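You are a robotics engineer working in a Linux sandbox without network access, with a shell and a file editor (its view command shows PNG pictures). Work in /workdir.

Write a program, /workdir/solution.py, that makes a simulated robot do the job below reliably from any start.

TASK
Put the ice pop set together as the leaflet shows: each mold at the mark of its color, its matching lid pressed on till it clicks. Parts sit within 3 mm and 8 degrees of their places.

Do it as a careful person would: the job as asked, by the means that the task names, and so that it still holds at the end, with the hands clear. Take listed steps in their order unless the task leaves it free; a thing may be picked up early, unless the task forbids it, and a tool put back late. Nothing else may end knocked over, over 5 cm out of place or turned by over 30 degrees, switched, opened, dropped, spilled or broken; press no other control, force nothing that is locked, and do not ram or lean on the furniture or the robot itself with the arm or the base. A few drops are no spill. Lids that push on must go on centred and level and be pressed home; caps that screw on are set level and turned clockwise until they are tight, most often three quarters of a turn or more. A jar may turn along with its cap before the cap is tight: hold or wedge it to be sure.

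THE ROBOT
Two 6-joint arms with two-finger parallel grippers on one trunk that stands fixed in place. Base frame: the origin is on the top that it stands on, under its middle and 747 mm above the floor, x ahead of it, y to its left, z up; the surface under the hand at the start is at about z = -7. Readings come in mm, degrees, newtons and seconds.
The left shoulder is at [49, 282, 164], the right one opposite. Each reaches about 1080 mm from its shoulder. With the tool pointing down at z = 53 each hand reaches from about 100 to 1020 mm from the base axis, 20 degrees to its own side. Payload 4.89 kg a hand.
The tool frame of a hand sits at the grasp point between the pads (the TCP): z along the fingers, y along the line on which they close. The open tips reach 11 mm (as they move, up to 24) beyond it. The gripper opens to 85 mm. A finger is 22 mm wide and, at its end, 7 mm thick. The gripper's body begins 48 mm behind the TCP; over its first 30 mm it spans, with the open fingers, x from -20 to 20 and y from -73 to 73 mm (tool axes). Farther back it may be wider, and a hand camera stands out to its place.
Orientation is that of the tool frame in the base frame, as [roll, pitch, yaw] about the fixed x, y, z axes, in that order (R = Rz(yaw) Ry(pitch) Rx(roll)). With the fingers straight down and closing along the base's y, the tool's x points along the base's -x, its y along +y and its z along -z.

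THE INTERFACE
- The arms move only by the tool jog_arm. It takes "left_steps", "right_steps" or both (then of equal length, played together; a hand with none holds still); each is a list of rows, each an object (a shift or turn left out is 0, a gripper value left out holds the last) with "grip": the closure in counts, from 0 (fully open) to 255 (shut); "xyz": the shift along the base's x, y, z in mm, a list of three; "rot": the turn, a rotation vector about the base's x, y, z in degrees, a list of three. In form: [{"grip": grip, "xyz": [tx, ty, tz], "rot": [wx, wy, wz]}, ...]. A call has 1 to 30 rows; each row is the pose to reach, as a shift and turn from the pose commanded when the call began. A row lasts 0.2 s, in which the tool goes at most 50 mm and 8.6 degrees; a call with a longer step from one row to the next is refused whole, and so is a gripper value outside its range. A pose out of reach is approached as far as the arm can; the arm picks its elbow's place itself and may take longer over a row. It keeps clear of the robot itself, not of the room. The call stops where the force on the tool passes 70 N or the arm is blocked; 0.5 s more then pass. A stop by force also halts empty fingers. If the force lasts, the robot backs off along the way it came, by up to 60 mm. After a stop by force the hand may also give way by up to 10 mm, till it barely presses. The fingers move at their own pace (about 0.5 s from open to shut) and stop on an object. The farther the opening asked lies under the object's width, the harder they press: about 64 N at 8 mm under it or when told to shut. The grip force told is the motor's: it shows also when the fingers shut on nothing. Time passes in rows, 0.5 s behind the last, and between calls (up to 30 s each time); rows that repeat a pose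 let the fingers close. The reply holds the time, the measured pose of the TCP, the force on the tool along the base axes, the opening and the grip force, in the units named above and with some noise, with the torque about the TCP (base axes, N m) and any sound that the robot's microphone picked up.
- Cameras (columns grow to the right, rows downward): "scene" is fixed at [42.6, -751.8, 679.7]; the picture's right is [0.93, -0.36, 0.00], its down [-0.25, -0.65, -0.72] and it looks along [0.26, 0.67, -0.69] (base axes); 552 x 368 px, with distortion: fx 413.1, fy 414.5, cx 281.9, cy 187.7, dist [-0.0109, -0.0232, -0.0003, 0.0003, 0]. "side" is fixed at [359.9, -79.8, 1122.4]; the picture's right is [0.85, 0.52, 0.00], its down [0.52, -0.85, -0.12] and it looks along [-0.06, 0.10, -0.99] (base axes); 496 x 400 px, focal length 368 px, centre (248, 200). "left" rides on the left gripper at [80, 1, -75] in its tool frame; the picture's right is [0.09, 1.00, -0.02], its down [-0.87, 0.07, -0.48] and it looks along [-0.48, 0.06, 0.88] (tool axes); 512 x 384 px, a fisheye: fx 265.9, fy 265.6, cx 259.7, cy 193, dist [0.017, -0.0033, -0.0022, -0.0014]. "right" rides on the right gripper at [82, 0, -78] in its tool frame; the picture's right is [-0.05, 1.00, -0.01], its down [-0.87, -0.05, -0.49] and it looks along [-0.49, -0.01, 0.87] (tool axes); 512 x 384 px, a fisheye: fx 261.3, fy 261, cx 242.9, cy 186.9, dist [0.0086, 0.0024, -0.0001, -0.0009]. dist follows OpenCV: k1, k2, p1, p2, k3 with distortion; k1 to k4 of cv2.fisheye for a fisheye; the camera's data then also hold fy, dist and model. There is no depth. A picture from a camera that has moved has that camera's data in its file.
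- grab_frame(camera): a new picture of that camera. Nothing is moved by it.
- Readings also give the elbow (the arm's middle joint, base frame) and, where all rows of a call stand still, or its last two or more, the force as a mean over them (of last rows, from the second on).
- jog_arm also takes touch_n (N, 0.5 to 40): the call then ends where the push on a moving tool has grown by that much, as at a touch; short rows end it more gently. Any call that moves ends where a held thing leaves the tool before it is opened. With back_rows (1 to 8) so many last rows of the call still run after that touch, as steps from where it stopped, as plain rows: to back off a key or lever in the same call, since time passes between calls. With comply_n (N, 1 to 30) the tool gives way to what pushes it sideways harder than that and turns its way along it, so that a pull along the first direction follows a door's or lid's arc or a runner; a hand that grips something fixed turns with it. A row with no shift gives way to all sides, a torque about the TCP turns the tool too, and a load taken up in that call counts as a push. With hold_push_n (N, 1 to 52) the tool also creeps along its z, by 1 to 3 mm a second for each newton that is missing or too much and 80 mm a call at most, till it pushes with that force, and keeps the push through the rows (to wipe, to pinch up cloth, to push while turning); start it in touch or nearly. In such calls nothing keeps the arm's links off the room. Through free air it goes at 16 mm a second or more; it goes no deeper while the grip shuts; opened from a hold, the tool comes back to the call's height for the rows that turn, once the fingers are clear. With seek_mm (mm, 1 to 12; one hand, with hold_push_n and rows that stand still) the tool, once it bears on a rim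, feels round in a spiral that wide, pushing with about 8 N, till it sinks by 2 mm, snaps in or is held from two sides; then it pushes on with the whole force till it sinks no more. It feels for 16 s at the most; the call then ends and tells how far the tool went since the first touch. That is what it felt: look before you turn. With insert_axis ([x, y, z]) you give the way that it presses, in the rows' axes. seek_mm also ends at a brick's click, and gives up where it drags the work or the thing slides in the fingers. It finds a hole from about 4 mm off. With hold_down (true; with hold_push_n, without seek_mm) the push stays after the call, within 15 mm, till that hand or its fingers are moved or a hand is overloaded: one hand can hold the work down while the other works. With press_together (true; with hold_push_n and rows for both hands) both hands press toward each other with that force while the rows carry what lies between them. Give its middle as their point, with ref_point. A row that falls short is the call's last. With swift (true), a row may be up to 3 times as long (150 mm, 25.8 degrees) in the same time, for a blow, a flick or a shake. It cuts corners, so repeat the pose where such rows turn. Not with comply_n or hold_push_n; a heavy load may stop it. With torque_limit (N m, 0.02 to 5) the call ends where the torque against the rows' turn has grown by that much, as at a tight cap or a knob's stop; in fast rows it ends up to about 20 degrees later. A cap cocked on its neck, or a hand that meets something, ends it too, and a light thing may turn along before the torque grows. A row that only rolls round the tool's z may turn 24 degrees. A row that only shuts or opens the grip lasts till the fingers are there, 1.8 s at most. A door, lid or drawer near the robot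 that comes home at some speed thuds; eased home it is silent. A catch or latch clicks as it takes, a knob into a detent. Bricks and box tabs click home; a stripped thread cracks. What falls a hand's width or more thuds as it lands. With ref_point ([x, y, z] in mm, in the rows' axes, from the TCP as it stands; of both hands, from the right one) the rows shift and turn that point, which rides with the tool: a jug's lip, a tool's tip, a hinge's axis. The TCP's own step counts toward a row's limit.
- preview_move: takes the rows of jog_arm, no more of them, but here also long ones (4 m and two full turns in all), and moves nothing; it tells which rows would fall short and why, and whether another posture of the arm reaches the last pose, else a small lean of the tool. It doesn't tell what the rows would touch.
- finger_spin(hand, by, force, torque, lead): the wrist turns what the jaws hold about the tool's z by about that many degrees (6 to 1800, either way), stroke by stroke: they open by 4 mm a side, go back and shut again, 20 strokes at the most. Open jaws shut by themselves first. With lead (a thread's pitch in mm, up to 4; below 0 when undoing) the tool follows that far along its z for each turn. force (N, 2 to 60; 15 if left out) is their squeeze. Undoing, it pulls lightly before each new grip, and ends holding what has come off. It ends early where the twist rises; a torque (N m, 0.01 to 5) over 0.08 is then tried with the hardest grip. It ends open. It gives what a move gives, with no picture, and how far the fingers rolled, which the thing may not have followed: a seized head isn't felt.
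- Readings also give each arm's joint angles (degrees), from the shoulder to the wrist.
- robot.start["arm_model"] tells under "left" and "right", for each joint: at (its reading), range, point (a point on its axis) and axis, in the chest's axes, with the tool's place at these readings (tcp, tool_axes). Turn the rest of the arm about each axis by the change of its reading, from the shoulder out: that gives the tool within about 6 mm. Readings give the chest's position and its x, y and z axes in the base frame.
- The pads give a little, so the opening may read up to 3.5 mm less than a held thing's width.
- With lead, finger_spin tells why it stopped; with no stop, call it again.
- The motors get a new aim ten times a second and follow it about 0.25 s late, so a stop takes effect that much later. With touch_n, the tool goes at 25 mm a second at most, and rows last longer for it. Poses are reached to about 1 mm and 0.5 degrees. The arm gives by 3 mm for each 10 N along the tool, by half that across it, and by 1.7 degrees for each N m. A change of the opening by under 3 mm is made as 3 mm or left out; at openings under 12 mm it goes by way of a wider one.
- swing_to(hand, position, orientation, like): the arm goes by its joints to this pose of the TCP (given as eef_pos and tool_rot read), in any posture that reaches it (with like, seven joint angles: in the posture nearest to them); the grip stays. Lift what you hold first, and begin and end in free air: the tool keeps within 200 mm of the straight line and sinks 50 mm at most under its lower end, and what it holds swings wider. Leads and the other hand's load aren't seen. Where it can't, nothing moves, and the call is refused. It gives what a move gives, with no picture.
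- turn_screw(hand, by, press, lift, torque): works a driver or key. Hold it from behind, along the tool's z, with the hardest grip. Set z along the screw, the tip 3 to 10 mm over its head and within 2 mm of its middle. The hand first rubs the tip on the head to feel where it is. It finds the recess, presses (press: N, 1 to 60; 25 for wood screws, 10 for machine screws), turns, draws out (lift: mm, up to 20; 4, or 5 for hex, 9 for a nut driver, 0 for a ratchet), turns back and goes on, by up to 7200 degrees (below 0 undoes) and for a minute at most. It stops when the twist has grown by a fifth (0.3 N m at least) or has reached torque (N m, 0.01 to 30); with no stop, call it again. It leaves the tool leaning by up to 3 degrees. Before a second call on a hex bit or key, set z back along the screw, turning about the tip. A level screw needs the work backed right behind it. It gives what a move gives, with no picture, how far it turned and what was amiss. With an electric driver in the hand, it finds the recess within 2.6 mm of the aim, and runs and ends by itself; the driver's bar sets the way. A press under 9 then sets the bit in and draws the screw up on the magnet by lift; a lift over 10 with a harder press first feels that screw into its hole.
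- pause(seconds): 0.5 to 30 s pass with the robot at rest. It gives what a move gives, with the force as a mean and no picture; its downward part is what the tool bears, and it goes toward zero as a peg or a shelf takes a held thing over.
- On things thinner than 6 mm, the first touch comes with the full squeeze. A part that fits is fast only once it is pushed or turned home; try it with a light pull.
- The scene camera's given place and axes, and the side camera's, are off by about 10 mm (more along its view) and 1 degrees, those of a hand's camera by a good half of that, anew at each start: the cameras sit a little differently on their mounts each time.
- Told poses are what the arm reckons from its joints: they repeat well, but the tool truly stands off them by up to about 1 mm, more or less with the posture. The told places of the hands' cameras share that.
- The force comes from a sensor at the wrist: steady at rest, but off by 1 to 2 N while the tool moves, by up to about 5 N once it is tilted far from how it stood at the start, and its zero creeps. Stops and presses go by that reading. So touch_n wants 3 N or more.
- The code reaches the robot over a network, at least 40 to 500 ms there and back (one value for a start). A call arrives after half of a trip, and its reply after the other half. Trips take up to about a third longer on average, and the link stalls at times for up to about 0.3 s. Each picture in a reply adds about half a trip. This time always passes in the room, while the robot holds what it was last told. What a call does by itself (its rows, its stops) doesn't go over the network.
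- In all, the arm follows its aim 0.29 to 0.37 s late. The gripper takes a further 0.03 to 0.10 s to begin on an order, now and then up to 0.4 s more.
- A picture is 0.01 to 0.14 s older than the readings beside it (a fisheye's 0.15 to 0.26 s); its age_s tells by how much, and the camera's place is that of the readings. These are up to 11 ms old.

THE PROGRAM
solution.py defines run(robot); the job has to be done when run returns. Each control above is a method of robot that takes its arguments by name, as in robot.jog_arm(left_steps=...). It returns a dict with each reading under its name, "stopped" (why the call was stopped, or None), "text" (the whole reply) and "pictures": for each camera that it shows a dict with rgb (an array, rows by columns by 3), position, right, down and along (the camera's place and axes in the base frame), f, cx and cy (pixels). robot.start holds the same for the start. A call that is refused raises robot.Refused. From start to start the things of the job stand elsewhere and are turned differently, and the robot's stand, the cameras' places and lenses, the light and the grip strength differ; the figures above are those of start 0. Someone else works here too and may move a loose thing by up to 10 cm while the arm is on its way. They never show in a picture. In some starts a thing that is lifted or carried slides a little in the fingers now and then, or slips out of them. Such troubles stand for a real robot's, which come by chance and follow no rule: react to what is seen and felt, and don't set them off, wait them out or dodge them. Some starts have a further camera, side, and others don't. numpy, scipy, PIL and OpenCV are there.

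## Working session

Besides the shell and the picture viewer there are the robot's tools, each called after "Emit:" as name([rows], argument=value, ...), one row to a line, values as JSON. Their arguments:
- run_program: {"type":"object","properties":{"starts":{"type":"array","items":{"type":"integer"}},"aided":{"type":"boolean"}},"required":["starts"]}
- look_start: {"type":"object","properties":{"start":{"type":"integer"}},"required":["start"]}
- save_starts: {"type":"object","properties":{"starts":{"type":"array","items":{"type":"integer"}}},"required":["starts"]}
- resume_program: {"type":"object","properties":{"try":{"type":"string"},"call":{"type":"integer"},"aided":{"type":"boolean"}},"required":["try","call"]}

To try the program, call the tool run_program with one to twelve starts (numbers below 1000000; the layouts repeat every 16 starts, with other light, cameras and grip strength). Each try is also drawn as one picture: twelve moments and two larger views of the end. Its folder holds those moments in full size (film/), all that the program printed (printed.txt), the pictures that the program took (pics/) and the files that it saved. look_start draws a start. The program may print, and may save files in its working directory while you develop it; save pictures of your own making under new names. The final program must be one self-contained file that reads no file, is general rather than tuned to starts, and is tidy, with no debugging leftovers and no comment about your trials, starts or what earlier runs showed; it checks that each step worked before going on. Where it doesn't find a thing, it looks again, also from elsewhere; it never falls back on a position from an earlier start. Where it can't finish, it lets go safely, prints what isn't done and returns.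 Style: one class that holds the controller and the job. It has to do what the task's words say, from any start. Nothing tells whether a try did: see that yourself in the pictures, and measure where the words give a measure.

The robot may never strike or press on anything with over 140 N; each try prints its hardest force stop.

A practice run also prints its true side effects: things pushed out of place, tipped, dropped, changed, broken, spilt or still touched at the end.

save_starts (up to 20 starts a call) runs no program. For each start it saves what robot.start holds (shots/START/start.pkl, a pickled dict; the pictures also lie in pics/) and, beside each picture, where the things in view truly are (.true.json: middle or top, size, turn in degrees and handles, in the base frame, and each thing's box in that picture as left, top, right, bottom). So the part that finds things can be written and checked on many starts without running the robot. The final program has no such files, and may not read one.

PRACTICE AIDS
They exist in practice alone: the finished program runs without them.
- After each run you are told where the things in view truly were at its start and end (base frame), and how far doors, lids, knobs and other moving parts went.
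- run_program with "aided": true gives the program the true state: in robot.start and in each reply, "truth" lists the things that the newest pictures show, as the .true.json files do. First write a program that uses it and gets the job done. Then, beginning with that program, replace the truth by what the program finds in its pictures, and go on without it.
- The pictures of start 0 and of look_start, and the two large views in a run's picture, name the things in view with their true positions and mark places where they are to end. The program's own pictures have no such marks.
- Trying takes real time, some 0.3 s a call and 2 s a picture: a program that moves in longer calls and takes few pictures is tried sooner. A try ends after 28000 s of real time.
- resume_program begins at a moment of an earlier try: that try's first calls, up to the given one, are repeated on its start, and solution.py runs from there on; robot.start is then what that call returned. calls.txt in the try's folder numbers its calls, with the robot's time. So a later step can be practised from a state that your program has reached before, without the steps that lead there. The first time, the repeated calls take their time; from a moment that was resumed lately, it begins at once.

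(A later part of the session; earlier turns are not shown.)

```bash
cd /workdir && python3 - <<'E'
import ast,re,collections
src=open('solution.py').read()
t=ast.parse(src)
names=[]
for n in t.body:
    if isinstance(n,(ast.FunctionDef,ast.ClassDef)):
        names.append(n.name)
        if isinstance(n,ast.ClassDef):
            names+= [m.name for m in n.body if isinstance(m,ast.FunctionDef)]
    elif isinstance(n,ast.Assign):
        for x in n.targets:
            names+=[y.id for y in ast.walk(x) if isinstance(y,ast.Name)]
    elif isinstance(n,(ast.Import,ast.ImportFrom)):
        names+=[(a.asname or a.name) for a in n.names]
for nm in names:
    if len(re.findall(r'\b'+nm+r'\b',src))<2: print('unused',nm)
# unused locals/args
for f in ast.walk(t):
    if isinstance(f,ast.FunctionDef):
        st={y.id for y in ast.walk(f) if isinstance(y,ast.Name) and isinstance(y.ctx,ast.Store)}|{a.arg for a in f.args.args}
        ld={y.id for y in ast.walk(f) if isinstance(y,ast.Name) and isinstance(y.ctx,ast.Load)}
        u=st-ld-{'_','self'}
        if u: print(f.name,u)
attrs=collections.Counter(re.findall(r'self\.(\w+)',src))
print([a for a,c in attrs.items() if c<2 and a not in names])
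print(max(len(l) for l in src.splitlines()))
E
cat src/70_job.py src/90_main.py
```

```text
unused __init__
[]
109
    # ------------------------------------------------------------ the job

    def fetch(self, thing):
        """Find a thing and pick it up, unless it turns out to be home already."""
        if thing.clicked:
            self.note_seated(thing)
            return
        views = self.locate(thing)
        if thing is self.frame and (self.stand.pose is None or thing.pose[2, 3] < self.table + 30):
            self.locate(self.stand)
        elif thing.kind != "lid" and not thing.fallen:
            self.check_seated(thing, views)
        if not thing.seated:
            self.pick(thing)

    def bring_home(self, thing):
        """Take one step after another, each from the state at hand, till a thing is seated."""
        failures = 0
        for _ in range(16):
            hand = next((hand for hand in HANDS if self.held[hand] is not None), None)
            try:
                self.back_off()
                if hand is None:
                    self.fetch(thing)
                elif self.held[hand] is thing and failures < 3 and (
                        step := self.next_step(hand, thing, self.grasp_of(hand))):
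                    step()
                else:
                    self.lay_down(hand)
                    thing.troubles = min(thing.troubles + 1, 5)
                failures = 0
            except RuntimeError as trouble:
                print(f"{thing.name}: {trouble}")
                failures += 1
                thing.troubles = min(thing.troubles + 1, 5)
            if thing.seated or failures > 5:
                return

    @staticmethod
    def insist(step):
        for _ in range(2):
            try:
                return step()
            except RuntimeError as trouble:
                print(f"Looking again: {trouble}")
        return step()

    def assemble(self):
        self.insist(self.calibrate)
        self.insist(self.survey)
        for group in [[self.frame]] + [[self.parts[kind, color] for color in colors]
                                       for kind, colors in STEPS]:
            for thing in group * 2:
                if not thing.seated:
                    self.bring_home(thing)
            if not all(thing.seated for thing in group):
                raise RuntimeError("a step of the leaflet can't be finished")

    def run(self):
        try:
            self.assemble()
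        except RuntimeError as trouble:
            print(f"Giving up: {trouble}")
        for hand in HANDS * 2:
            try:
                if self.held[hand] is not None:
                    self.lay_down(hand)
                self.park(hand)
            except RuntimeError as trouble:
                print(f"While withdrawing: {trouble}")
        left = [thing.name for thing in (self.frame, *self.parts.values()) if not thing.seated]
        print("Not in place: " + ", ".join(left) if left else "The set is put together.")


def run(robot):
    IcePopJob(robot).run()
```

Emit:
run_program(starts=[2000,2001,2002,2003,2004,2005,2006,2007])

```text
start 2000: the program ran to its end; ended at 1940 s after 951 calls; force stops 0; side effects: none; picture: runs/028_start2000/film.png
truly, at the start (base frame, mm): ice pop stand middle [286.0, -5.0, 29.0], turned -71.0 degrees; mold frame middle [456.0, 69.0, 13.0], turned -64.0 degrees; ice pop mold middle [218.0, 254.0, 8.0], turned -89.0 degrees; ice pop mold middle [156.0, 163.0, 8.0], turned -113.0 degrees; ice pop mold middle [185.0, 371.0, 8.0], turned -84.0 degrees; ice pop mold middle [316.0, 443.0, 8.0], turned -63.0 degrees; ice pop mold middle [346.0, 216.0, 8.0], turned -77.0 degrees; ice pop mold middle [341.0, 310.0, 8.0], turned -90.0 degrees; stick lid middle [433.0, -420.0, 12.0], turned 136.0 degrees; stick lid middle [512.0, -245.0, 12.0], turned 16.0 degrees; stick lid middle [310.0, -232.0, 51.0], turned 101.0 degrees; stick lid middle [217.0, -436.0, 12.0], turned 147.0 degrees; stick lid middle [611.0, -296.0, 12.0], turned -55.0 degrees; stick lid middle [249.0, -243.0, 51.0], turned 101.0 degrees; ice pop set leaflet middle [673.0, 63.0, 124.0], turned -78.0 degrees; drying block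 middle [318.0, -275.0, 22.0], turned -79.0 degrees
truly, at the end (base frame, mm): ice pop stand middle [286.0, -5.0, 29.0], turned -71.0 degrees; mold frame middle [287.0, -4.0, 73.0], turned -71.0 degrees; ice pop mold middle [233.0, 51.0, 48.0], turned 110.0 degrees; ice pop mold middle [256.0, -14.0, 48.0], turned 109.0 degrees; ice pop mold middle [279.0, -81.0, 48.0], turned 109.0 degrees; ice pop mold middle [294.0, 73.0, 48.0], turned 110.0 degrees; ice pop mold middle [317.0, 7.0, 48.0], turned 109.0 degrees; ice pop mold middle [341.0, -60.0, 48.0], turned 109.0 degrees; stick lid middle [233.0, 51.0, 85.0], turned 110.0 degrees; stick lid middle [256.0, -14.0, 85.0], turned -71.0 degrees; stick lid middle [279.0, -81.0, 85.0], turned -71.0 degrees; stick lid middle [294.0, 73.0, 85.0], turned -71.0 degrees; stick lid middle [317.0, 7.0, 85.0], turned -71.0 degrees; stick lid middle [341.0, -60.0, 85.0], turned 109.0 degrees
The set is put together.

start 2001: the program ran to its end; ended at 1752 s after 896 calls; force stops 0; side effects: none; picture: runs/028_start2001/film.png
truly, at the start (base frame, mm): ice pop stand middle [230.0, -51.0, 29.0], turned 154.0 degrees; mold frame middle [491.0, -16.0, 14.0], turned -79.0 degrees; ice pop mold middle [405.0, 271.0, 9.0], turned -95.0 degrees; ice pop mold middle [191.0, 183.0, 9.0], turned 107.0 degrees; ice pop mold middle [164.0, 306.0, 9.0], turned -71.0 degrees; ice pop mold middle [415.0, 163.0, 9.0], turned 104.0 degrees; ice pop mold middle [304.0, 151.0, 9.0], turned 76.0 degrees; ice pop mold middle [354.0, 435.0, 9.0], turned 84.0 degrees; stick lid middle [463.0, -497.0, 13.0], turned -1.0 degrees; stick lid middle [456.0, -235.0, 51.0], turned -77.0 degrees; stick lid middle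 [235.0, -246.0, 13.0], turned 170.0 degrees; stick lid middle [334.0, -426.0, 13.0], turned -83.0 degrees; stick lid middle [526.0, -302.0, 13.0], turned -21.0 degrees; stick lid middle [396.0, -243.0, 51.0], turned 98.0 degrees; ice pop set leaflet middle [706.0, -73.0, 129.0], turned -91.0 degrees; drying block middle [402.0, -285.0, 23.0], turned -82.0 degrees
truly, at the end (base frame, mm): ice pop stand middle [230.0, -51.0, 29.0], turned 154.0 degrees; mold frame middle [230.0, -51.0, 72.0], turned 153.0 degrees; ice pop mold middle [305.0, -54.0, 48.0], turned 153.0 degrees; ice pop mold middle [244.0, -23.0, 48.0], turned -27.0 degrees; ice pop mold middle [183.0, 7.0, 48.0], turned 153.0 degrees; ice pop mold middle [277.0, -109.0, 48.0], turned -27.0 degrees; ice pop mold middle [216.0, -79.0, 48.0], turned -27.0 degrees; ice pop mold middle [155.0, -48.0, 48.0], turned -27.0 degrees; stick lid middle [305.0, -54.0, 83.0], turned -27.0 degrees; stick lid middle [244.0, -23.0, 83.0], turned 153.0 degrees; stick lid middle [183.0, 7.0, 83.0], turned -27.0 degrees; stick lid middle [277.0, -109.0, 83.0], turned 153.0 degrees; stick lid middle [216.0, -79.0, 83.0], turned -27.0 degrees; stick lid middle [155.0, -48.0, 83.0], turned 153.0 degrees
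green lid: the green lid isn't seen in the right hand
green lid: the green lid isn't seen in the right hand
green lid: the green lid isn't seen in the right hand
green lid: the green lid has slipped from the right hand
The set is put together.

start 2002: the program ran to its end; ended at 1968 s after 975 calls; force stops 0; side effects: none; picture: runs/028_start2002/film.png
truly, at the start (base frame, mm): ice pop stand middle [205.0, 33.0, 32.0], turned -3.0 degrees; mold frame middle [448.0, -75.0, 16.0], turned -77.0 degrees; ice pop mold middle [272.0, 322.0, 11.0], turned -133.0 degrees; ice pop mold middle [447.0, 137.0, 11.0], turned -88.0 degrees; ice pop mold middle [334.0, 425.0, 11.0], turned -90.0 degrees; ice pop mold middle [543.0, 395.0, 11.0], turned -74.0 degrees; ice pop mold middle [216.0, 236.0, 11.0], turned -115.0 degrees; ice pop mold middle [417.0, 296.0, 11.0], turned -79.0 degrees; stick lid middle [355.0, -422.0, 15.0], turned -67.0 degrees; stick lid middle [456.0, -224.0, 15.0], turned 63.0 degrees; stick lid middle [241.0, -175.0, 25.0], turned -64.0 degrees; stick lid middle [33.0, -168.0, 15.0], turned 133.0 degrees; stick lid middle [377.0, -455.0, 13.0], turned 61.0 degrees; stick lid middle [295.0, -237.0, 54.0], turned 88.0 degrees; ice pop set leaflet middle [667.0, -95.0, 131.0], turned -97.0 degrees; drying block middle [294.0, -282.0, 25.0], turned -92.0 degrees
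truly, at the end (base frame, mm): ice pop stand middle [209.0, 32.0, 32.0], turned -3.0 degrees; mold frame middle [209.0, 32.0, 77.0], turned -3.0 degrees; ice pop mold middle [137.0, 2.0, 51.0], turned -3.0 degrees; ice pop mold middle [207.0, -2.0, 51.0], turned -3.0 degrees; ice pop mold middle [278.0, -5.0, 51.0], turned -3.0 degrees; ice pop mold middle [140.0, 68.0, 51.0], turned 177.0 degrees; ice pop mold middle [211.0, 63.0, 51.0], turned 177.0 degrees; ice pop mold middle [281.0, 60.0, 51.0], turned -3.0 degrees; stick lid middle [137.0, 2.0, 88.0], turned 178.0 degrees; stick lid middle [207.0, -2.0, 88.0], turned -4.0 degrees; stick lid middle [278.0, -5.0, 88.0], turned 178.0 degrees; stick lid middle [140.0, 68.0, 88.0], turned -2.0 degrees; stick lid middle [211.0, 63.0, 88.0], turned 176.0 degrees; stick lid middle [281.0, 60.0, 88.0], turned -3.0 degrees
white frame: the white frame isn't where it was
yellow lid: the yellow lid isn't seen in the right hand
yellow lid: the yellow lid isn't seen in the right hand
yellow lid: the yellow lid isn't seen in the right hand
The set is put together.

start 2003: the program ran to its end; ended at 1822 s after 895 calls; force stops 0; side effects: none; picture: runs/028_start2003/film.png
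truly, at the start (base frame, mm): ice pop stand middle [253.0, -18.0, 31.0], turned -176.0 degrees; mold frame middle [486.0, -1.0, 16.0], turned -110.0 degrees; ice pop mold middle [473.0, 391.0, 11.0], turned -131.0 degrees; ice pop mold middle [352.0, 412.0, 11.0], turned -113.0 degrees; ice pop mold middle [487.0, 292.0, 11.0], turned -85.0 degrees; ice pop mold middle [342.0, 233.0, 11.0], turned -80.0 degrees; ice pop mold middle [495.0, 197.0, 11.0], turned -88.0 degrees; ice pop mold middle [316.0, 325.0, 11.0], turned -84.0 degrees; stick lid middle [348.0, -435.0, 15.0], turned -101.0 degrees; stick lid middle [574.0, -310.0, 15.0], turned 127.0 degrees; stick lid middle [224.0, -188.0, 15.0], turned -89.0 degrees; stick lid middle [124.0, -179.0, 15.0], turned 123.0 degrees; stick lid middle [381.0, -353.0, 51.0], turned 95.0 degrees; stick lid middle [434.0, -196.0, 15.0], turned 92.0 degrees; ice pop set leaflet middle [699.0, -39.0, 121.0], turned -101.0 degrees; drying block middle [320.0, -317.0, 24.0], turned -85.0 degrees
truly, at the end (base frame, mm): ice pop stand middle [256.0, -18.0, 31.0], turned -176.0 degrees; mold frame middle [256.0, -18.0, 72.0], turned -176.0 degrees; ice pop mold middle [319.0, 18.0, 48.0], turned 5.0 degrees; ice pop mold middle [253.0, 12.0, 48.0], turned 4.0 degrees; ice pop mold middle [189.0, 8.0, 48.0], turned -177.0 degrees; ice pop mold middle [323.0, -42.0, 48.0], turned 4.0 degrees; ice pop mold middle [258.0, -47.0, 48.0], turned 5.0 degrees; ice pop mold middle [193.0, -52.0, 48.0], turned -176.0 degrees; stick lid middle [319.0, 18.0, 83.0], turned 4.0 degrees; stick lid middle [253.0, 12.0, 83.0], turned 4.0 degrees; stick lid middle [189.0, 8.0, 83.0], turned 5.0 degrees; stick lid middle [323.0, -42.0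, 83.0], turned 4.0 degrees; stick lid middle [258.0, -47.0, 83.0], turned 4.0 degrees; stick lid middle [193.0, -52.0, 83.0], turned -176.0 degrees; drying block middle [320.0, -317.0, 24.0], turned -85.0 degrees
purple lid: the purple lid has slipped from the right hand
The set is put together.

start 2004: the program ran to its end; ended at 1758 s after 875 calls; force stops 0; side effects: none; picture: runs/028_start2004/film.png
truly, at the start (base frame, mm): ice pop stand middle [235.0, 27.0, 31.0], turned 86.0 degrees; mold frame middle [453.0, 14.0, 15.0], turned -96.0 degrees; ice pop mold middle [528.0, 213.0, 10.0], turned -77.0 degrees; ice pop mold middle [366.0, 246.0, 10.0], turned 107.0 degrees; ice pop mold middle [339.0, 478.0, 10.0], turned -84.0 degrees; ice pop mold middle [431.0, 356.0, 10.0], turned -59.0 degrees; ice pop mold middle [257.0, 224.0, 10.0], turned 89.0 degrees; ice pop mold middle [256.0, 352.0, 10.0], turned -83.0 degrees; stick lid middle [257.0, -374.0, 14.0], turned -75.0 degrees; stick lid middle [490.0, -262.0, 14.0], turned -69.0 degrees; stick lid middle [171.0, -159.0, 14.0], turned 160.0 degrees; stick lid middle [70.0, -250.0, 14.0], turned 89.0 degrees; stick lid middle [409.0, -322.0, 14.0], turned -55.0 degrees; stick lid middle [306.0, -173.0, 52.0], turned 72.0 degrees; ice pop set leaflet middle [666.0, -6.0, 122.0], turned -100.0 degrees; drying block middle [293.0, -214.0, 24.0], turned -108.0 degrees
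truly, at the end (base frame, mm): ice pop stand middle [235.0, 28.0, 31.0], turned 86.0 degrees; mold frame middle [236.0, 28.0, 74.0], turned 86.0 degrees; ice pop mold middle [263.0, -42.0, 49.0], turned 86.0 degrees; ice pop mold middle [267.0, 27.0, 49.0], turned 86.0 degrees; ice pop mold middle [273.0, 94.0, 49.0], turned 86.0 degrees; ice pop mold middle [200.0, -37.0, 49.0], turned 86.0 degrees; ice pop mold middle [205.0, 31.0, 49.0], turned 86.0 degrees; ice pop mold middle [210.0, 98.0, 49.0], turned 86.0 degrees; stick lid middle [263.0, -42.0, 85.0], turned -94.0 degrees; stick lid middle [267.0, 27.0, 85.0], turned -94.0 degrees; stick lid middle [273.0, 94.0, 85.0], turned -94.0 degrees; stick lid middle [200.0, -37.0, 85.0], turned -95.0 degrees; stick lid middle [205.0, 31.0, 85.0], turned -93.0 degrees; stick lid middle [210.0, 98.0, 85.0], turned -94.0 degrees
The set is put together.

start 2005: the program ran to its end; ended at 1777 s after 863 calls; force stops 0; side effects: none; picture: runs/028_start2005/film.png
truly, at the start (base frame, mm): ice pop stand middle [310.0, 87.0, 37.0], turned -92.0 degrees; mold frame middle [483.0, 72.0, 21.0], turned -94.0 degrees; ice pop mold middle [359.0, 349.0, 16.0], turned -95.0 degrees; ice pop mold middle [285.0, 274.0, 16.0], turned -84.0 degrees; ice pop mold middle [468.0, 489.0, 16.0], turned -63.0 degrees; ice pop mold middle [321.0, 452.0, 16.0], turned -67.0 degrees; ice pop mold middle [486.0, 248.0, 16.0], turned -92.0 degrees; ice pop mold middle [478.0, 376.0, 16.0], turned -56.0 degrees; stick lid middle [392.0, -347.0, 60.0], turned 96.0 degrees; stick lid middle [389.0, -85.0, 24.0], turned -15.0 degrees; stick lid middle [168.0, -132.0, 20.0], turned 17.0 degrees; stick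 lid middle [198.0, -324.0, 20.0], turned 30.0 degrees; stick lid middle [456.0, -339.0, 60.0], turned 96.0 degrees; stick lid middle [268.0, -118.0, 20.0], turned -102.0 degrees; ice pop set leaflet middle [707.0, 44.0, 141.0], turned -92.0 degrees; drying block middle [387.0, -301.0, 30.0], turned -84.0 degrees
truly, at the end (base frame, mm): ice pop stand middle [311.0, 88.0, 37.0], turned -92.0 degrees; mold frame middle [311.0, 88.0, 83.0], turned 88.0 degrees; ice pop mold middle [343.0, 14.0, 57.0], turned 89.0 degrees; ice pop mold middle [345.0, 88.0, 57.0], turned 88.0 degrees; ice pop mold middle [347.0, 160.0, 57.0], turned 88.0 degrees; ice pop mold middle [276.0, 17.0, 57.0], turned 88.0 degrees; ice pop mold middle [278.0, 89.0, 57.0], turned 88.0 degrees; ice pop mold middle [280.0, 163.0, 57.0], turned 88.0 degrees; stick lid middle [343.0, 14.0, 95.0], turned 88.0 degrees; stick lid middle [345.0, 88.0, 95.0], turned -91.0 degrees; stick lid middle [347.0, 160.0, 95.0], turned -91.0 degrees; stick lid middle [276.0, 17.0, 95.0], turned -93.0 degrees; stick lid middle [278.0, 89.0, 95.0], turned 88.0 degrees; stick lid middle [280.0, 163.0, 95.0], turned -92.0 degrees; drying block middle [387.0, -301.0, 30.0], turned -84.0 degrees
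The set is put together.

start 2006: the program ran to its end; ended at 1656 s after 864 calls; force stops 0; side effects: none; picture: runs/028_start2006/film.png
truly, at the start (base frame, mm): ice pop stand middle [231.0, 14.0, 35.0], turned 162.0 degrees; mold frame middle [462.0, 32.0, 20.0], turned -91.0 degrees; ice pop mold middle [393.0, 286.0, 15.0], turned -83.0 degrees; ice pop mold middle [218.0, 215.0, 15.0], turned -101.0 degrees; ice pop mold middle [342.0, 210.0, 15.0], turned 88.0 degrees; ice pop mold middle [293.0, 423.0, 15.0], turned -84.0 degrees; ice pop mold middle [460.0, 392.0, 15.0], turned 81.0 degrees; ice pop mold middle [214.0, 326.0, 15.0], turned -82.0 degrees; stick lid middle [232.0, -349.0, 57.0], turned 94.0 degrees; stick lid middle [453.0, -233.0, 18.0], turned 143.0 degrees; stick lid middle [272.0, -175.0, 18.0], turned 18.0 degrees; stick lid middle [171.0, -344.0, 57.0], turned -101.0 degrees; stick lid middle [432.0, -364.0, 18.0], turned -25.0 degrees; stick lid middle [239.0, -261.0, 57.0], turned -87.0 degrees; ice pop set leaflet middle [687.0, 3.0, 141.0], turned -90.0 degrees
truly, at the end (base frame, mm): ice pop stand middle [231.0, 13.0, 35.0], turned 162.0 degrees; mold frame middle [232.0, 13.0, 79.0], turned 162.0 degrees; ice pop mold middle [308.0, 22.0, 54.0], turned 162.0 degrees; ice pop mold middle [241.0, 44.0, 54.0], turned -18.0 degrees; ice pop mold middle [175.0, 66.0, 54.0], turned -16.0 degrees; ice pop mold middle [288.0, -38.0, 54.0], turned -18.0 degrees; ice pop mold middle [221.0, -16.0, 54.0], turned -18.0 degrees; ice pop mold middle [155.0, 5.0, 54.0], turned 162.0 degrees; stick lid middle [308.0, 22.0, 90.0], turned -18.0 degrees; stick lid middle [241.0, 44.0, 90.0], turned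 -18.0 degrees; stick lid middle [175.0, 66.0, 90.0], turned -17.0 degrees; stick lid middle [288.0, -38.0, 90.0], turned 162.0 degrees; stick lid middle [221.0, -16.0, 90.0], turned -18.0 degrees; stick lid middle [155.0, 5.0, 90.0], turned 162.0 degrees
The set is put together.

start 2007: the program ran to its end; ended at 1870 s after 939 calls; force stops 0; side effects: none; picture: runs/028_start2007/film.png
truly, at the start (base frame, mm): ice pop stand middle [231.0, -71.0, 24.0], turned -3.0 degrees; mold frame middle [438.0, -52.0, 9.0], turned 88.0 degrees; ice pop mold middle [430.0, 232.0, 4.0], turned -82.0 degrees; ice pop mold middle [479.0, 125.0, 4.0], turned -120.0 degrees; ice pop mold middle [272.0, 392.0, 4.0], turned -110.0 degrees; ice pop mold middle [254.0, 150.0, 4.0], turned 55.0 degrees; ice pop mold middle [180.0, 271.0, 4.0], turned 82.0 degrees; ice pop mold middle [397.0, 375.0, 4.0], turned -118.0 degrees; stick lid middle [306.0, -392.0, 44.0], turned -90.0 degrees; stick lid middle [515.0, -238.0, 8.0], turned 147.0 degrees; stick lid middle [248.0, -382.0, 44.0], turned 80.0 degrees; stick lid middle [262.0, -301.0, 44.0], turned 74.0 degrees; stick lid middle [495.0, -367.0, 8.0], turned -120.0 degrees; stick lid middle [352.0, -227.0, 8.0], turned -102.0 degrees; ice pop set leaflet middle [687.0, -35.0, 120.0], turned -92.0 degrees; drying block middle [313.0, -351.0, 17.0], turned -100.0 degrees
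truly, at the end (base frame, mm): ice pop stand middle [229.0, -71.0, 24.0], turned -5.0 degrees; mold frame middle [229.0, -70.0, 65.0], turned 175.0 degrees; ice pop mold middle [297.0, -47.0, 41.0], turned -5.0 degrees; ice pop mold middle [232.0, -40.0, 41.0], turned -5.0 degrees; ice pop mold middle [167.0, -35.0, 41.0], turned -5.0 degrees; ice pop mold middle [292.0, -106.0, 41.0], turned -6.0 degrees; ice pop mold middle [227.0, -100.0, 41.0], turned 175.0 degrees; ice pop mold middle [161.0, -93.0, 41.0], turned -5.0 degrees; stick lid middle [297.0, -47.0, 76.0], turned 176.0 degrees; stick lid middle [232.0, -40.0, 76.0], turned -5.0 degrees; stick lid middle [167.0, -35.0, 76.0], turned 175.0 degrees; stick lid middle [292.0, -106.0, 76.0], turned 175.0 degrees; stick lid middle [227.0, -100.0, 76.0], turned -5.0 degrees; stick lid middle [161.0, -93.0, 76.0], turned -6.0 degrees
purple mold: the purple mold has slipped from the left hand
blue mold: the blue mold has slid in the right hand
green lid: the green lid has slipped from the right hand
The set is put together.
```

```bash
cd /workdir && ls runs/028_start2001 runs/028_start2001/film | head -40; ls runs/028_start2001/pics | wc -l; head -5 runs/028_start2001/calls.txt; df -h /workdir | tail -1
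```

```text
runs/028_start2001:
calls.txt
film
film.png
pics
printed.txt
solution.py

runs/028_start2001/film:
00_0s.png
01_47s.png
02_97s.png
03_160s.png
04_260s.png
05_405s.png
06_621s.png
07_771s.png
08_950s.png
09_1177s.png
10_1452s.png
11_1752s.png
320
1 3.2 s jog_arm
2 5.7 s jog_arm
3 6.8 s jog_arm
4 8.1 s pause
5 8.3 s grab_frame
/dev/vda        252G   15G   67G  19% /
```

View /workdir/runs/028_start2001/film.png

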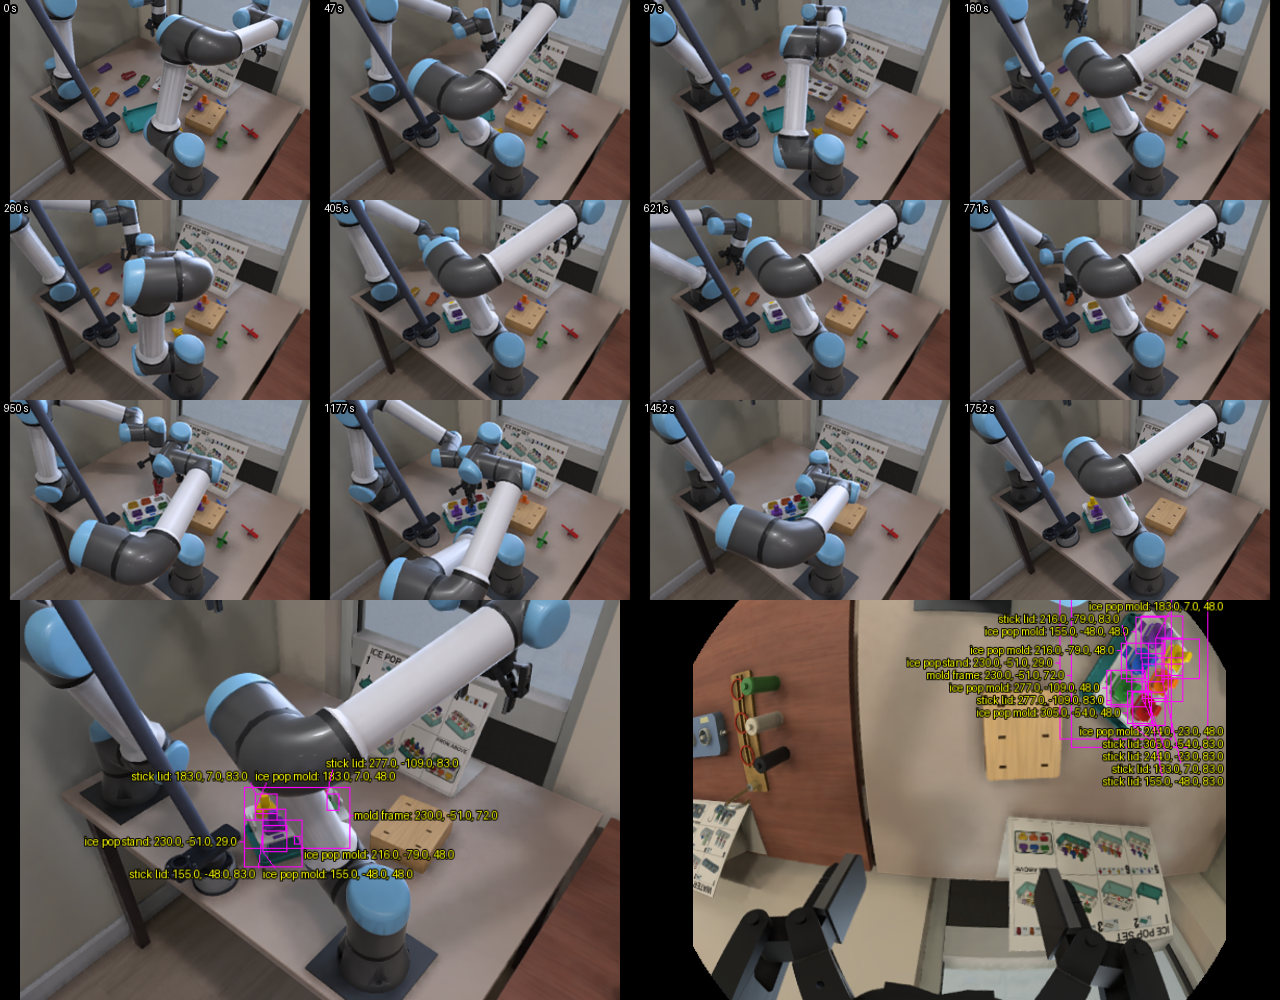

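```bash
cd /workdir && cat src/60_hand.py
```

```text
    # ------------------------------------------------------------ handling

    def measure_held(self, hand, views):
        """Find how a thing lies in the hand, also if it has slid or swung, unless the fingers hide it."""
        thing, tool = self.held[hand], self.tool(hand)
        pads, middle, fits = tool @ shift(14 * Z), shift(self.middle(thing)), []
        for slip, reach in [(np.eye(4), 3), *product(SLIPS, [12])]:
            guess = pads @ slip @ inverse(pads) @ thing.pose
            fit = self.fit(thing, guess, views, GRIPPED, reach, tool[:3, :3])
            fit.doubt = min(length(difference(thing.pose @ middle, fit.pose @ middle)).sum() / 12, 1)
            fits.append(fit)
            if not fits[0].seen:
                return
            if fit.score > 0.85:
                break
        fit = max(fits, key=lambda fit: fit.score - 0.05 * fit.doubt)
        if fit.score < 0.35 + 0.15 * fit.doubt:
            raise RuntimeError(f"the {thing.name} isn't seen in the {hand} hand")
        thing.pose, thing.in_tool = fit.pose, inverse(tool) @ fit.pose

    def take(self, hand, thing, grasp, tool):
        """Feel the last straight way into a grasp and close the fingers, or back out again."""
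        start = self.tool(hand)
        touched = self.follow(hand, [tool], step=6, touch_n=4)
        if length(self.tool(hand)[:3, 3] - tool[:3, 3]) < 4:
            self.trim(hand, self.tool(hand) @ shift(-2 * Z) if touched else tool)
            self.set_opening(hand, 0)
            if -5 < self.opening(hand) - grasp.width < 5.5:
                thing.in_tool = inverse(self.tool(hand)) @ tool @ inverse(grasp.tool)
                thing.width = min(self.opening(hand), grasp.width)
                self.held = {hand: thing, OTHER[hand]: None}
                return
            self.set_opening(hand, grasp.opening)
        self.follow(hand, [start], step=15)
        raise RuntimeError(f"the {hand} hand hasn't got hold of the {thing.name}")

    def let_go(self, hand, way_out):
        if self.held[hand] is not None:
            self.held[hand].in_tool, self.held[hand] = None, None
        self.set_opening(hand, self.opening(hand) + RELEASE)
        self.follow(hand, [shift(way_out) @ self.tool(hand)], step=20)

    def nudge(self, thing):
        """Push a part that can't be gripped where it lies, with shut fingers."""
        for hand, tool, stroke in islice(self.pushes(thing), 6):
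            if self.come_near(hand, tool, 0):
                if not self.follow(hand, [tool], step=6, touch_n=4):
                    self.follow(hand, [shift(stroke) @ tool], step=6, touch_n=4)
                    thing.pose = shift(STROKE * unit(stroke)) @ thing.pose
                self.follow(hand, [self.tool(hand) @ shift(-APPROACH * Z)], step=15)
                return
        raise RuntimeError(f"no hand can get at the {thing.name}")

    def come_near(self, hand, tool, opening):
        """Go to the start of the straight way to a pose. Tells whether there was a way."""
        self.park(OTHER[hand])
        self.set_opening(hand, opening)
        poses = self.route(hand, tool @ shift(-APPROACH * Z))
        if poses:
            self.arrive(hand, poses)
        return bool(poses)

    def pick(self, thing):
        """Pick a thing up. A lid that was set loosely into its seat is pressed on instead."""
        for hand, grasp in self.choices(thing):
            if self.come_near(hand, thing.pose @ grasp.tool, grasp.opening):
                break
        else:
            self.nudge(thing)
            return
        fit = self.fit(thing, thing.pose, [self.picture(hand)], UNMOVED)
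        strayed = length(fit.middle - apply(thing.pose, self.middle(thing)))
        if fit.seen > 0.3 and (fit.score < 0.45 - 0.1 * thing.troubles or strayed > 4 + thing.troubles):
            raise RuntimeError(f"the {thing.name} isn't where it was")
        self.take(hand, thing, grasp, thing.pose @ grasp.tool)
        if thing.kind == "lid" and self.at_seat(thing) and not thing.fallen:
            self.finish(hand)
            return
        thing.fallen = False
        way_out = thing.pose[:3, 2] if thing.pose[2, 2] > 0.8 else -self.tool(hand)[:3, 2]
        self.arrive(hand, [shift(APPROACH * way_out) @ self.tool(hand)], step=15)

    def hand_over(self, giver, pose, grasp):
        taker, thing = OTHER[giver], self.held[giver]
        self.park(taker)
        self.travel(giver, pose @ inverse(thing.in_tool))
        self.set_opening(taker, grasp.opening)
        self.travel(taker, pose @ grasp.tool @ shift(-APPROACH * Z))
        views = [self.picture(giver), self.picture(taker)]
        self.measure_held(giver, views)
        fit = self.fit(thing, thing.pose, views[1:], CENTRED, 5, self.tool(taker)[:3, :3])
        tool = (fit.pose if fit.score > 0.4 else thing.pose) @ grasp.tool
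        if self.approach_room(taker, tool, grasp.opening, self.body(giver), self.obstacles()) < 2:
            raise RuntimeError(f"the {thing.name} has slid in the {giver} hand")
        self.arrive(taker, [tool @ shift(-40 * Z)], step=20)
        self.take(taker, thing, grasp, tool)
        self.let_go(giver, -APPROACH * self.tool(giver)[:3, 2])
        self.measure_held(taker, [self.picture(giver), self.picture(taker)])

    def lay_down(self, hand):
        """Put what a hand holds on the freest spot of the table."""
        self.park(OTHER[hand])
        for tool in islice(self.layings(hand), 8):
            poses = self.route(hand, shift(50 * Z) @ tool)
            if poses:
                self.arrive(hand, poses)
                self.follow(hand, [shift(-7 * Z) @ tool], step=5, touch_n=4)
                self.let_go(hand, -APPROACH * self.tool(hand)[:3, 2])
                return
        raise RuntimeError(f"there is no room to lay the {self.held[hand].name} down")

    def side_view(self, hand, seat):
        """The other camera's view of what a hand holds over a seat."""
        thing, helper = self.held[hand], OTHER[hand]
        ahead = seat[:3, 1] * -np.sign(seat[:3, 1] @ [0.8, SIDE[helper], 0])
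        heading = np.degrees(np.arctan2(ahead[1], ahead[0]))
        if thing.troubles:
            heading += self.rng.uniform(-55, 55)
        lowered = self.body(hand, self.solve(hand, seat @ inverse(thing.in_tool)))
        views = self.look(helper, apply(thing.pose, self.middle(thing)), 290, heading, 40, [lowered])
        if not views:
            raise RuntimeError(f"the {helper} camera gets no view of the {thing.name}")
        return views[0]

    def sight_seat(self, hand, seat):
        """Measure a held thing and its seat with both cameras, whose views the marks tie together."""
        thing, base = self.held[hand], self.base(self.held[hand])
        views = [self.side_view(hand, seat), self.picture(hand)]
        if thing is self.frame:
            self.measure_held(hand, views[1:])
        fits = [self.fit(self.frame, self.frame.pose, [view], RESTING) for view in views]
        if min(fit.score for fit in fits) > 0.7:
            hole = apply(inverse(self.frame.pose), seat[:3, 3]) * [1, 1, 0]
            views[0].pose = shift(apply(fits[1].pose, hole) - apply(fits[0].pose, hole)) @ views[0].pose
        fit = self.fit(base, base.pose, views, UNMOVED)
        if fit.score < 0.6 or length(fit.pose[:3, 3] - base.pose[:3, 3]) > 8:
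            self.locate(base)
            raise RuntimeError(f"the {base.name} wasn't where it had been")
        if thing is not self.frame:
            seat = fit.pose @ inverse(base.pose) @ seat
            self.relocate(base, fit.pose)
            self.measure_held(hand, views)
        return seat

    def set_in(self, hand, seat):
        """Lower a thing into its seat till it is felt there."""
        thing = self.held[hand]
        hover = shift((35 if thing is self.frame else HOVER) * Z)
        self.park(OTHER[hand])
        self.travel(hand, hover @ seat @ inverse(thing.in_tool))
        goal = self.sight_seat(hand, seat) @ inverse(thing.in_tool)
        self.trim(hand, hover @ goal)
        felt = self.follow(hand, [shift(16 * Z) @ goal], step=6, touch_n=5)
        if not felt:
            self.trim(hand, shift(16 * Z) @ goal)
            felt = self.follow(hand, [shift(-8 * Z) @ goal], step=2, touch_n=5)
        if 4.5 < self.tool(hand)[2, 3] - goal[2, 3] < 15 and not thing.clicked:
            self.jog(hand, [{}] * 4, hold_push_n=12, seek_mm=4, insert_axis=[0, 0, -1])
        if not thing.clicked and (not felt or self.tool(hand)[2, 3] - goal[2, 3] > 5.5):
            self.follow(hand, [hover @ goal], step=15)
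            if thing is self.frame:
                self.locate(self.stand)
            raise RuntimeError(f"the {thing.name} hasn't gone in")
        self.finish(hand)

    def press(self, hand):
        """Press a lid on, harder and harder till it clicks, and ease off again."""
        lid = self.held[hand]
        for force in (15, 28, 40, 52):
            if not lid.clicked:
                self.jog(hand, [{}] * 10, hold_push_n=force, insert_axis=[0, 0, -1])
        if not lid.clicked:
            self.jog(hand, [{"xyz": [0, 0, -2.5]}] * 4)
        for _ in range(4):
            force = np.array(self.reading[f"{hand}_wrist_force"])
            if force[2] > 5:
                self.jog(hand, [{"xyz": (force * [0.1, 0.1, 0.25]).tolist()}] * 2)

    def try_pull(self, hand):
        """Lift a lid that was silent. It is fast if its mold comes along, and is then put back."""
        lid, mold, down = self.held[hand], self.twin(self.held[hand]), self.tool(hand)
        self.arrive(hand, [shift(25 * Z) @ down], step=5)
        views = [self.side_view(hand, shift(-25 * Z) @ lid.pose)]
        stayed, came = (self.fit(mold, shift(up * Z) @ mold.pose, views, SEATED, 5) for up in (0, 25))
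        if stayed.score > came.score:
            raise RuntimeError(f"the {lid.name} hasn't clicked")
        lid.clicked = True
        self.follow(hand, [down], step=3, touch_n=5)

    def finish(self, hand):
        """Press a lid on, let go of what is in its seat, and check it by its click or by eye."""
        thing = self.held[hand]
        if thing.kind == "lid" and self.tool(hand)[2, 2] < -0.985:
            self.press(hand)
            if not thing.clicked:
                self.try_pull(hand)
        self.let_go(hand, 80 * Z)
        if thing.clicked:
            self.note_seated(thing)
        elif thing.kind != "lid":
            views = [self.picture(each) for each in HANDS]
            fit = self.fit(thing, thing.pose, views, SEATED)
            if fit.score > 0.5:
                thing.pose = fit.pose
                self.check_seated(thing, views)
        self.park(OTHER[hand])

    def check_seated(self, thing, views):
        """Note a thing as seated if the views also show what bears it in the right place."""
        if self.at_seat(thing, leeway=3):
            base = self.base(thing)
            guess = self.beneath(thing.pose) if thing is self.frame else base.pose
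            fit = self.fit(base, guess, views, UNMOVED, 5)
            if fit.score > 0.75:
                self.relocate(base, fit.pose)
            elif thing is self.frame:
                return
            else:
                self.locate(base)
            if self.at_seat(thing):
                self.note_seated(thing)

    def beneath(self, pose):
        """The stand's pose if the frame sits on it at this pose."""
        yaw = np.degrees(np.arctan2(pose[1, 0], pose[0, 0]))
        return shift(pose[:3, 3] - FRAME_ON_STAND * self.scale * Z) @ turn(yaw * Z)

    def at_seat(self, thing, leeway=1):
        """Whether a thing's pose is that of its seat. A lid may still stand proud."""
        if thing is not self.frame and not self.frame.seated:
            return False
        bearing = shift(BEARINGS[thing.kind] * self.scale * Z)
        off = inverse(self.seat(thing) @ bearing) @ thing.pose @ bearing
        aside, above, angle = np.multiply(SEAT_TOLERANCES[thing.kind], leeway)
        return (length(off[:2, 3]) < aside and abs(off[2, 3]) < above
                and min(abs(off[0, 0]), off[2, 2]) > np.cos(np.radians(angle)))

    def note_seated(self, thing):
        if thing is self.frame:
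            self.stand.pose = self.beneath(thing.pose)
        thing.pose = self.seat(thing)
        thing.seated = self.stand.seated = True
```

```bash
cd /workdir && ls runs/028_start2001/pics/*.png | xargs -n1 basename | tr '\n' ' '; echo; ls runs/028_start2002/pics/*.png | xargs -n1 basename | tr '\n' ' '; cat src/dev.py src/t_job.py
```

```text
000_left.png 000_right.png 000_scene.png 000_side.png 006_left.png 011_left.png 016_left.png 021_left.png 026_left.png 031_left.png 036_left.png 041_left.png 046_left.png 053_right.png 057_right.png 062_right.png 067_right.png 072_right.png 077_right.png 082_right.png 087_right.png 092_right.png 097_right.png 102_right.png 106_right.png 111_right.png 116_right.png 122_left.png 127_left.png 131_left.png 137_right.png 142_right.png 147_right.png 151_right.png 156_right.png 169_left.png 171_right.png 185_left.png 187_right.png 194_left.png 198_left.png 203_left.png 215_left.png 217_right.png 228_left.png 230_right.png 237_left.png 239_right.png 252_left.png 254_right.png 261_left.png 265_left.png 270_left.png 282_left.png 284_right.png 294_left.png 296_right.png 303_left.png 305_right.png 318_left.png 320_right.png 327_left.png 331_left.png 335_left.png 347_left.png 349_right.png 360_left.png 362_right.png 368_left.png 370_right.png 383_left.png 385_right.png 391_left.png 397_left.png 403_right.png 415_right.png 417_left.png 427_right.png 429_left.png 436_right.png 438_left.png 451_left.png 453_right.png 459_left.png 463_left.png 467_left.png 479_left.png 481_right.png 491_left.png 493_right.png 500_left.png 502_right.png 514_left.png 516_right.png 523_left.png 527_left.png 533_right.png 545_right.png 547_left.png 557_right.png 559_left.png 565_right.png 567_left.png 580_left.png 582_right.png 588_right.png 592_right.png 598_right.png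 609_left.png 611_right.png 630_right.png 634_right.png 639_right.png 652_right.png 654_left.png 664_right.png 666_left.png 672_right.png 674_left.png 694_right.png 698_right.png 703_right.png 716_right.png 718_left.png 724_right.png 726_left.png 732_right.png 734_left.png 744_left.png 748_left.png 753_left.png 764_left.png 766_right.png 777_left.png 779_right.png 785_left.png 787_right.png 804_right.png 808_right.png 813_right.png 824_right.png 826_left.png 836_right.png 838_left.png 844_right.png 846_left.png 866_right.png 870_right.png 874_right.png 885_left.png 887_right.png 905_right.png 909_right.png 913_right.png 925_right.png 927_left.png 938_right.png 940_left.png 946_right.png 948_left.png 
000_left.png 000_right.png 000_scene.png 000_side.png 006_left.png 011_left.png 016_left.png 021_left.png 026_left.png 031_left.png 036_left.png 041_left.png 046_left.png 053_right.png 057_right.png 062_right.png 067_right.png 072_right.png 077_right.png 082_right.png 087_right.png 092_right.png 097_right.png 1004_right.png 1006_left.png 1016_right.png 1018_left.png 1025_right.png 1027_left.png 102_right.png 107_right.png 112_right.png 117_right.png 123_left.png 128_left.png 132_left.png 138_right.png 143_right.png 149_left.png 154_left.png 160_right.png 166_right.png 170_right.png 176_left.png 181_left.png 187_right.png 199_left.png 201_right.png 214_left.png 216_right.png 223_left.png 227_left.png 233_left.png 245_left.png 247_right.png 258_left.png 260_right.png 267_left.png 269_right.png 282_left.png 284_right.png 290_left.png 295_left.png 300_right.png 312_right.png 314_left.png 325_right.png 327_left.png 333_right.png 335_left.png 348_left.png 350_right.png 355_left.png 360_left.png 364_left.png 379_left.png 383_left.png 388_right.png 400_right.png 402_left.png 412_right.png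 414_left.png 421_right.png 423_left.png 435_left.png 437_right.png 443_left.png 447_left.png 451_left.png 464_left.png 466_right.png 476_left.png 478_right.png 485_left.png 487_right.png 499_left.png 501_right.png 507_left.png 512_left.png 517_left.png 528_left.png 530_right.png 541_left.png 543_right.png 549_left.png 551_right.png 564_left.png 566_right.png 572_left.png 576_left.png 580_left.png 593_left.png 595_right.png 605_left.png 607_right.png 613_left.png 615_right.png 628_left.png 630_right.png 635_right.png 639_right.png 643_right.png 655_left.png 657_right.png 678_right.png 682_right.png 687_right.png 698_right.png 700_left.png 710_right.png 712_left.png 718_right.png 721_left.png 741_right.png 745_right.png 749_right.png 761_right.png 763_left.png 773_right.png 775_left.png 782_right.png 784_left.png 807_right.png 811_right.png 815_right.png 827_right.png 829_left.png 835_right.png 837_left.png 843_right.png 845_left.png 855_left.png 860_left.png 864_left.png 876_left.png 878_right.png 888_left.png 890_right.png 896_left.png 898_right.png 919_right.png 923_right.png 927_right.png 940_right.png 942_left.png 952_right.png 954_left.png 961_right.png 963_left.png 984_right.png 989_right.png 993_right.png # notes


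import pickle, time, traceback
np.set_printoptions(suppress=True, precision=2, linewidth=200)
def zxz(p): return np.r_[p[:3,3], np.degrees(np.arctan2(p[1,0],p[0,0])), np.degrees(np.arccos(np.clip(p[2,2],-1,1)))].round(1).tolist()
class Spy:
    def __init__(s, robot): s.r=robot; s.start=robot.start; s.Refused=robot.Refused; s.log=[('start',{},robot.start)]; s.truth=robot.start.get('truth')
    def __getattr__(s, name):
        def call(**kw):
            try: r=getattr(s.r,name)(**kw)
            except s.Refused as e: s.log.append((name,kw,str(e))); raise
            s.log.append(name); s.truth=r.get('truth') or s.truth
            return r
        return call
    def save(s): pickle.dump(s.log,open('log.pkl','wb'))
KINDS={'drying block':('block',29),'ice pop mold':('mold',43),'stick lid':('lid',48.3),'ice pop stand':('stand',35.75),'mold frame':('frame',0.15),'ice pop set leaflet':('leaflet',0)}
def true_poses(truth):
    sc=[t['size'][0]/{'ice pop stand':252,'mold frame':242}[t['name']] for t in truth if t['name'] in('ice pop stand','mold frame')]
    if sc: true_poses.scale=np.mean(sc)
    return [(KINDS[t['name']][0], shift(t['centre'])@turn(t['yaw']*Z)@turn(t['tilt']*X)@shift(-KINDS[t['name']][1]*true_poses.scale*Z)) for t in truth if t['name'] in KINDS]
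def draw(j,v,items,sc=1):
    im=cv2.resize(np.ascontiguousarray(v.raw[...,::-1]),None,fx=sc,fy=sc,interpolation=cv2.INTER_CUBIC)
    for pieces,pose,col in items:
        pts=apply(pose,outline(pieces,apply(inverse(pose),v.pose[:3,3]),2.5)[0])
        for p in project(v,pts):
            cv2.circle(im,tuple(((p+.5)*sc-.5).round().astype(int).tolist()),0,col,-1)
    return im
def draw_world(j,v,sc=1): return draw(j,v,[(j.pieces(t),t.pose,(255,0,255)) for t in j.things if t.pose is not None],sc)
import sys
class Dev(IcePopJob):
    views=[]; out=open('log.txt','w')
    def say(s,*a): print(len(s.robot.log)-1,*a,file=s.out,flush=True)
    def picture(s,h):
        v=super().picture(h); v.truth=s.robot.truth; v.call=len(s.robot.log)-1; v.tool=s.tool(h); v.reading={k:x for k,x in s.reading.items() if k not in('pictures','truth')}
        v.things=[dict(vars(t)) for t in s.things]; v.held={k:t and t.name for k,t in s.held.items()}
        s.views.append({k:x for k,x in vars(v).items() if k not in('rgb','hsv')}); return v
    def take_reading(s,r):
        if r.get('heard') or (r.get('stopped') and 'as was asked' not in r['stopped']): s.say('!!',r.get('heard'),r.get('stopped'),r['left_wrist_force'],r['right_wrist_force'])
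        super().take_reading(r)
    def jog(s,h,rows,**o):
        r=super().jog(h,rows,**o); who=sys._getframe(1).f_code.co_name
        if 'hold_push_n' in o or who=='press': s.say('  push',o.get('hold_push_n'),o.get('seek_mm'),s.tool(h)[:3,3],s.reading[h+'_wrist_force'])
        return r
    def follow(s,h,poses,**o):
        r=super().follow(h,poses,**o)
        if r: s.say('  touch',sys._getframe(1).f_code.co_name,o,difference(poses[-1],s.tool(h))[0].round(1))
        return r
    def arrive(s,h,poses,**o):
        try: super().arrive(h,poses,**o)
        except RuntimeError:
            s.say('!! arrive',h,'at',s.joints(h).tolist(),'other',s.joints(OTHER[h]).tolist(),'goal',s.solve(h,poses[-1])); raise
    def route(s,h,goal):
        r=super().route(h,goal)
        if r is None: s.say('!! noway',sys._getframe(1).f_code.co_name,h,'at',s.joints(h).tolist(),'other',s.joints(OTHER[h]).tolist(),'goal',s.solve(h,goal))
        return r
    def fit(s,t,guess,views,*a):
        f=super().fit(t,guess,views,*a); who=sys._getframe(1).f_code.co_name
        if who in('spot','notice','sight_marks'): return f
        m=shift(s.middle(t)); d=difference(guess@m,f.pose@m); e=''
        if s.robot.truth:
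            c=[q@turn(a*Z)@m for k,q in true_poses(s.robot.truth) if k==t.kind for a in(0,180)]
            if c: e=min((difference(q,f.pose@m) for q in c),key=lambda d:length(d[0])+length(d[1])); e='err %.1f %.1f'%(length(e[0]),length(e[1]))
        s.say('  fit',who,t.name,'score %.2f seen %.2f moved %.1f %.1f'%(f.score,f.seen,length(d[0]),length(d[1])),e)
        return f
def wrap(name):
    def f(s,*a,**k):
        s.say(name,*[x if isinstance(x,str) else getattr(x,'name','') for x in a])
        try: r=getattr(IcePopJob,name)(s,*a,**k)
        except RuntimeError as e: s.say('!! error in',name,e); raise
        if name=='take': s.say('  width %.1f want %.1f cost %.1f'%(s.opening(a[0]),a[2].width,a[2].cost),s.reading[a[0]+'_grasp_force'],s.reading[a[0]+'_wrist_force'])
        if name=='finish' and not all(t.seated for t in s.things if t is s.now): s.say('!! not seated'); print('not seated',s.now.name)
        return r
    setattr(Dev,name,f)
for n in 'locate inspect sweep pick take hand_over lay_down set_in nudge try_pull finish'.split(): wrap(n)
def home(s,t): s.now=t; s.say('==',t.name); IcePopJob.bring_home(s,t)
Dev.bring_home=home
def run(robot):
    j=Dev(Spy(robot))
    if j.robot.truth: true_poses(j.robot.truth)
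    try: j.run()
    except Exception: traceback.print_exc()
    j.say('cpu',time.process_time())
    pickle.dump(dict(views=j.views,state={k:x for k,x in vars(j).items() if k not in('robot',)}),open('survey.pkl','wb'))
```

```bash
cd /workdir && python3 - <<'E'
import cv2,numpy as np
a=['703_right','716_right','718_left','724_right','726_left','732_right','734_left','744_left']
b=['815_right','827_right','829_left','835_right','837_left','843_right','845_left','855_left']
ims=[]
for r,l in(('028_start2001',a),('028_start2002',b)):
    for n in l:
        im=cv2.imread(f'runs/{r}/pics/{n}.png'); cv2.putText(im,n,(5,20),0,0.6,(0,255,255),2); ims.append(im)
m=np.vstack([np.hstack(ims[i:i+4]) for i in range(0,16,4)])
cv2.imwrite('v/a.png',m)
E
```

```text
(no output)
```

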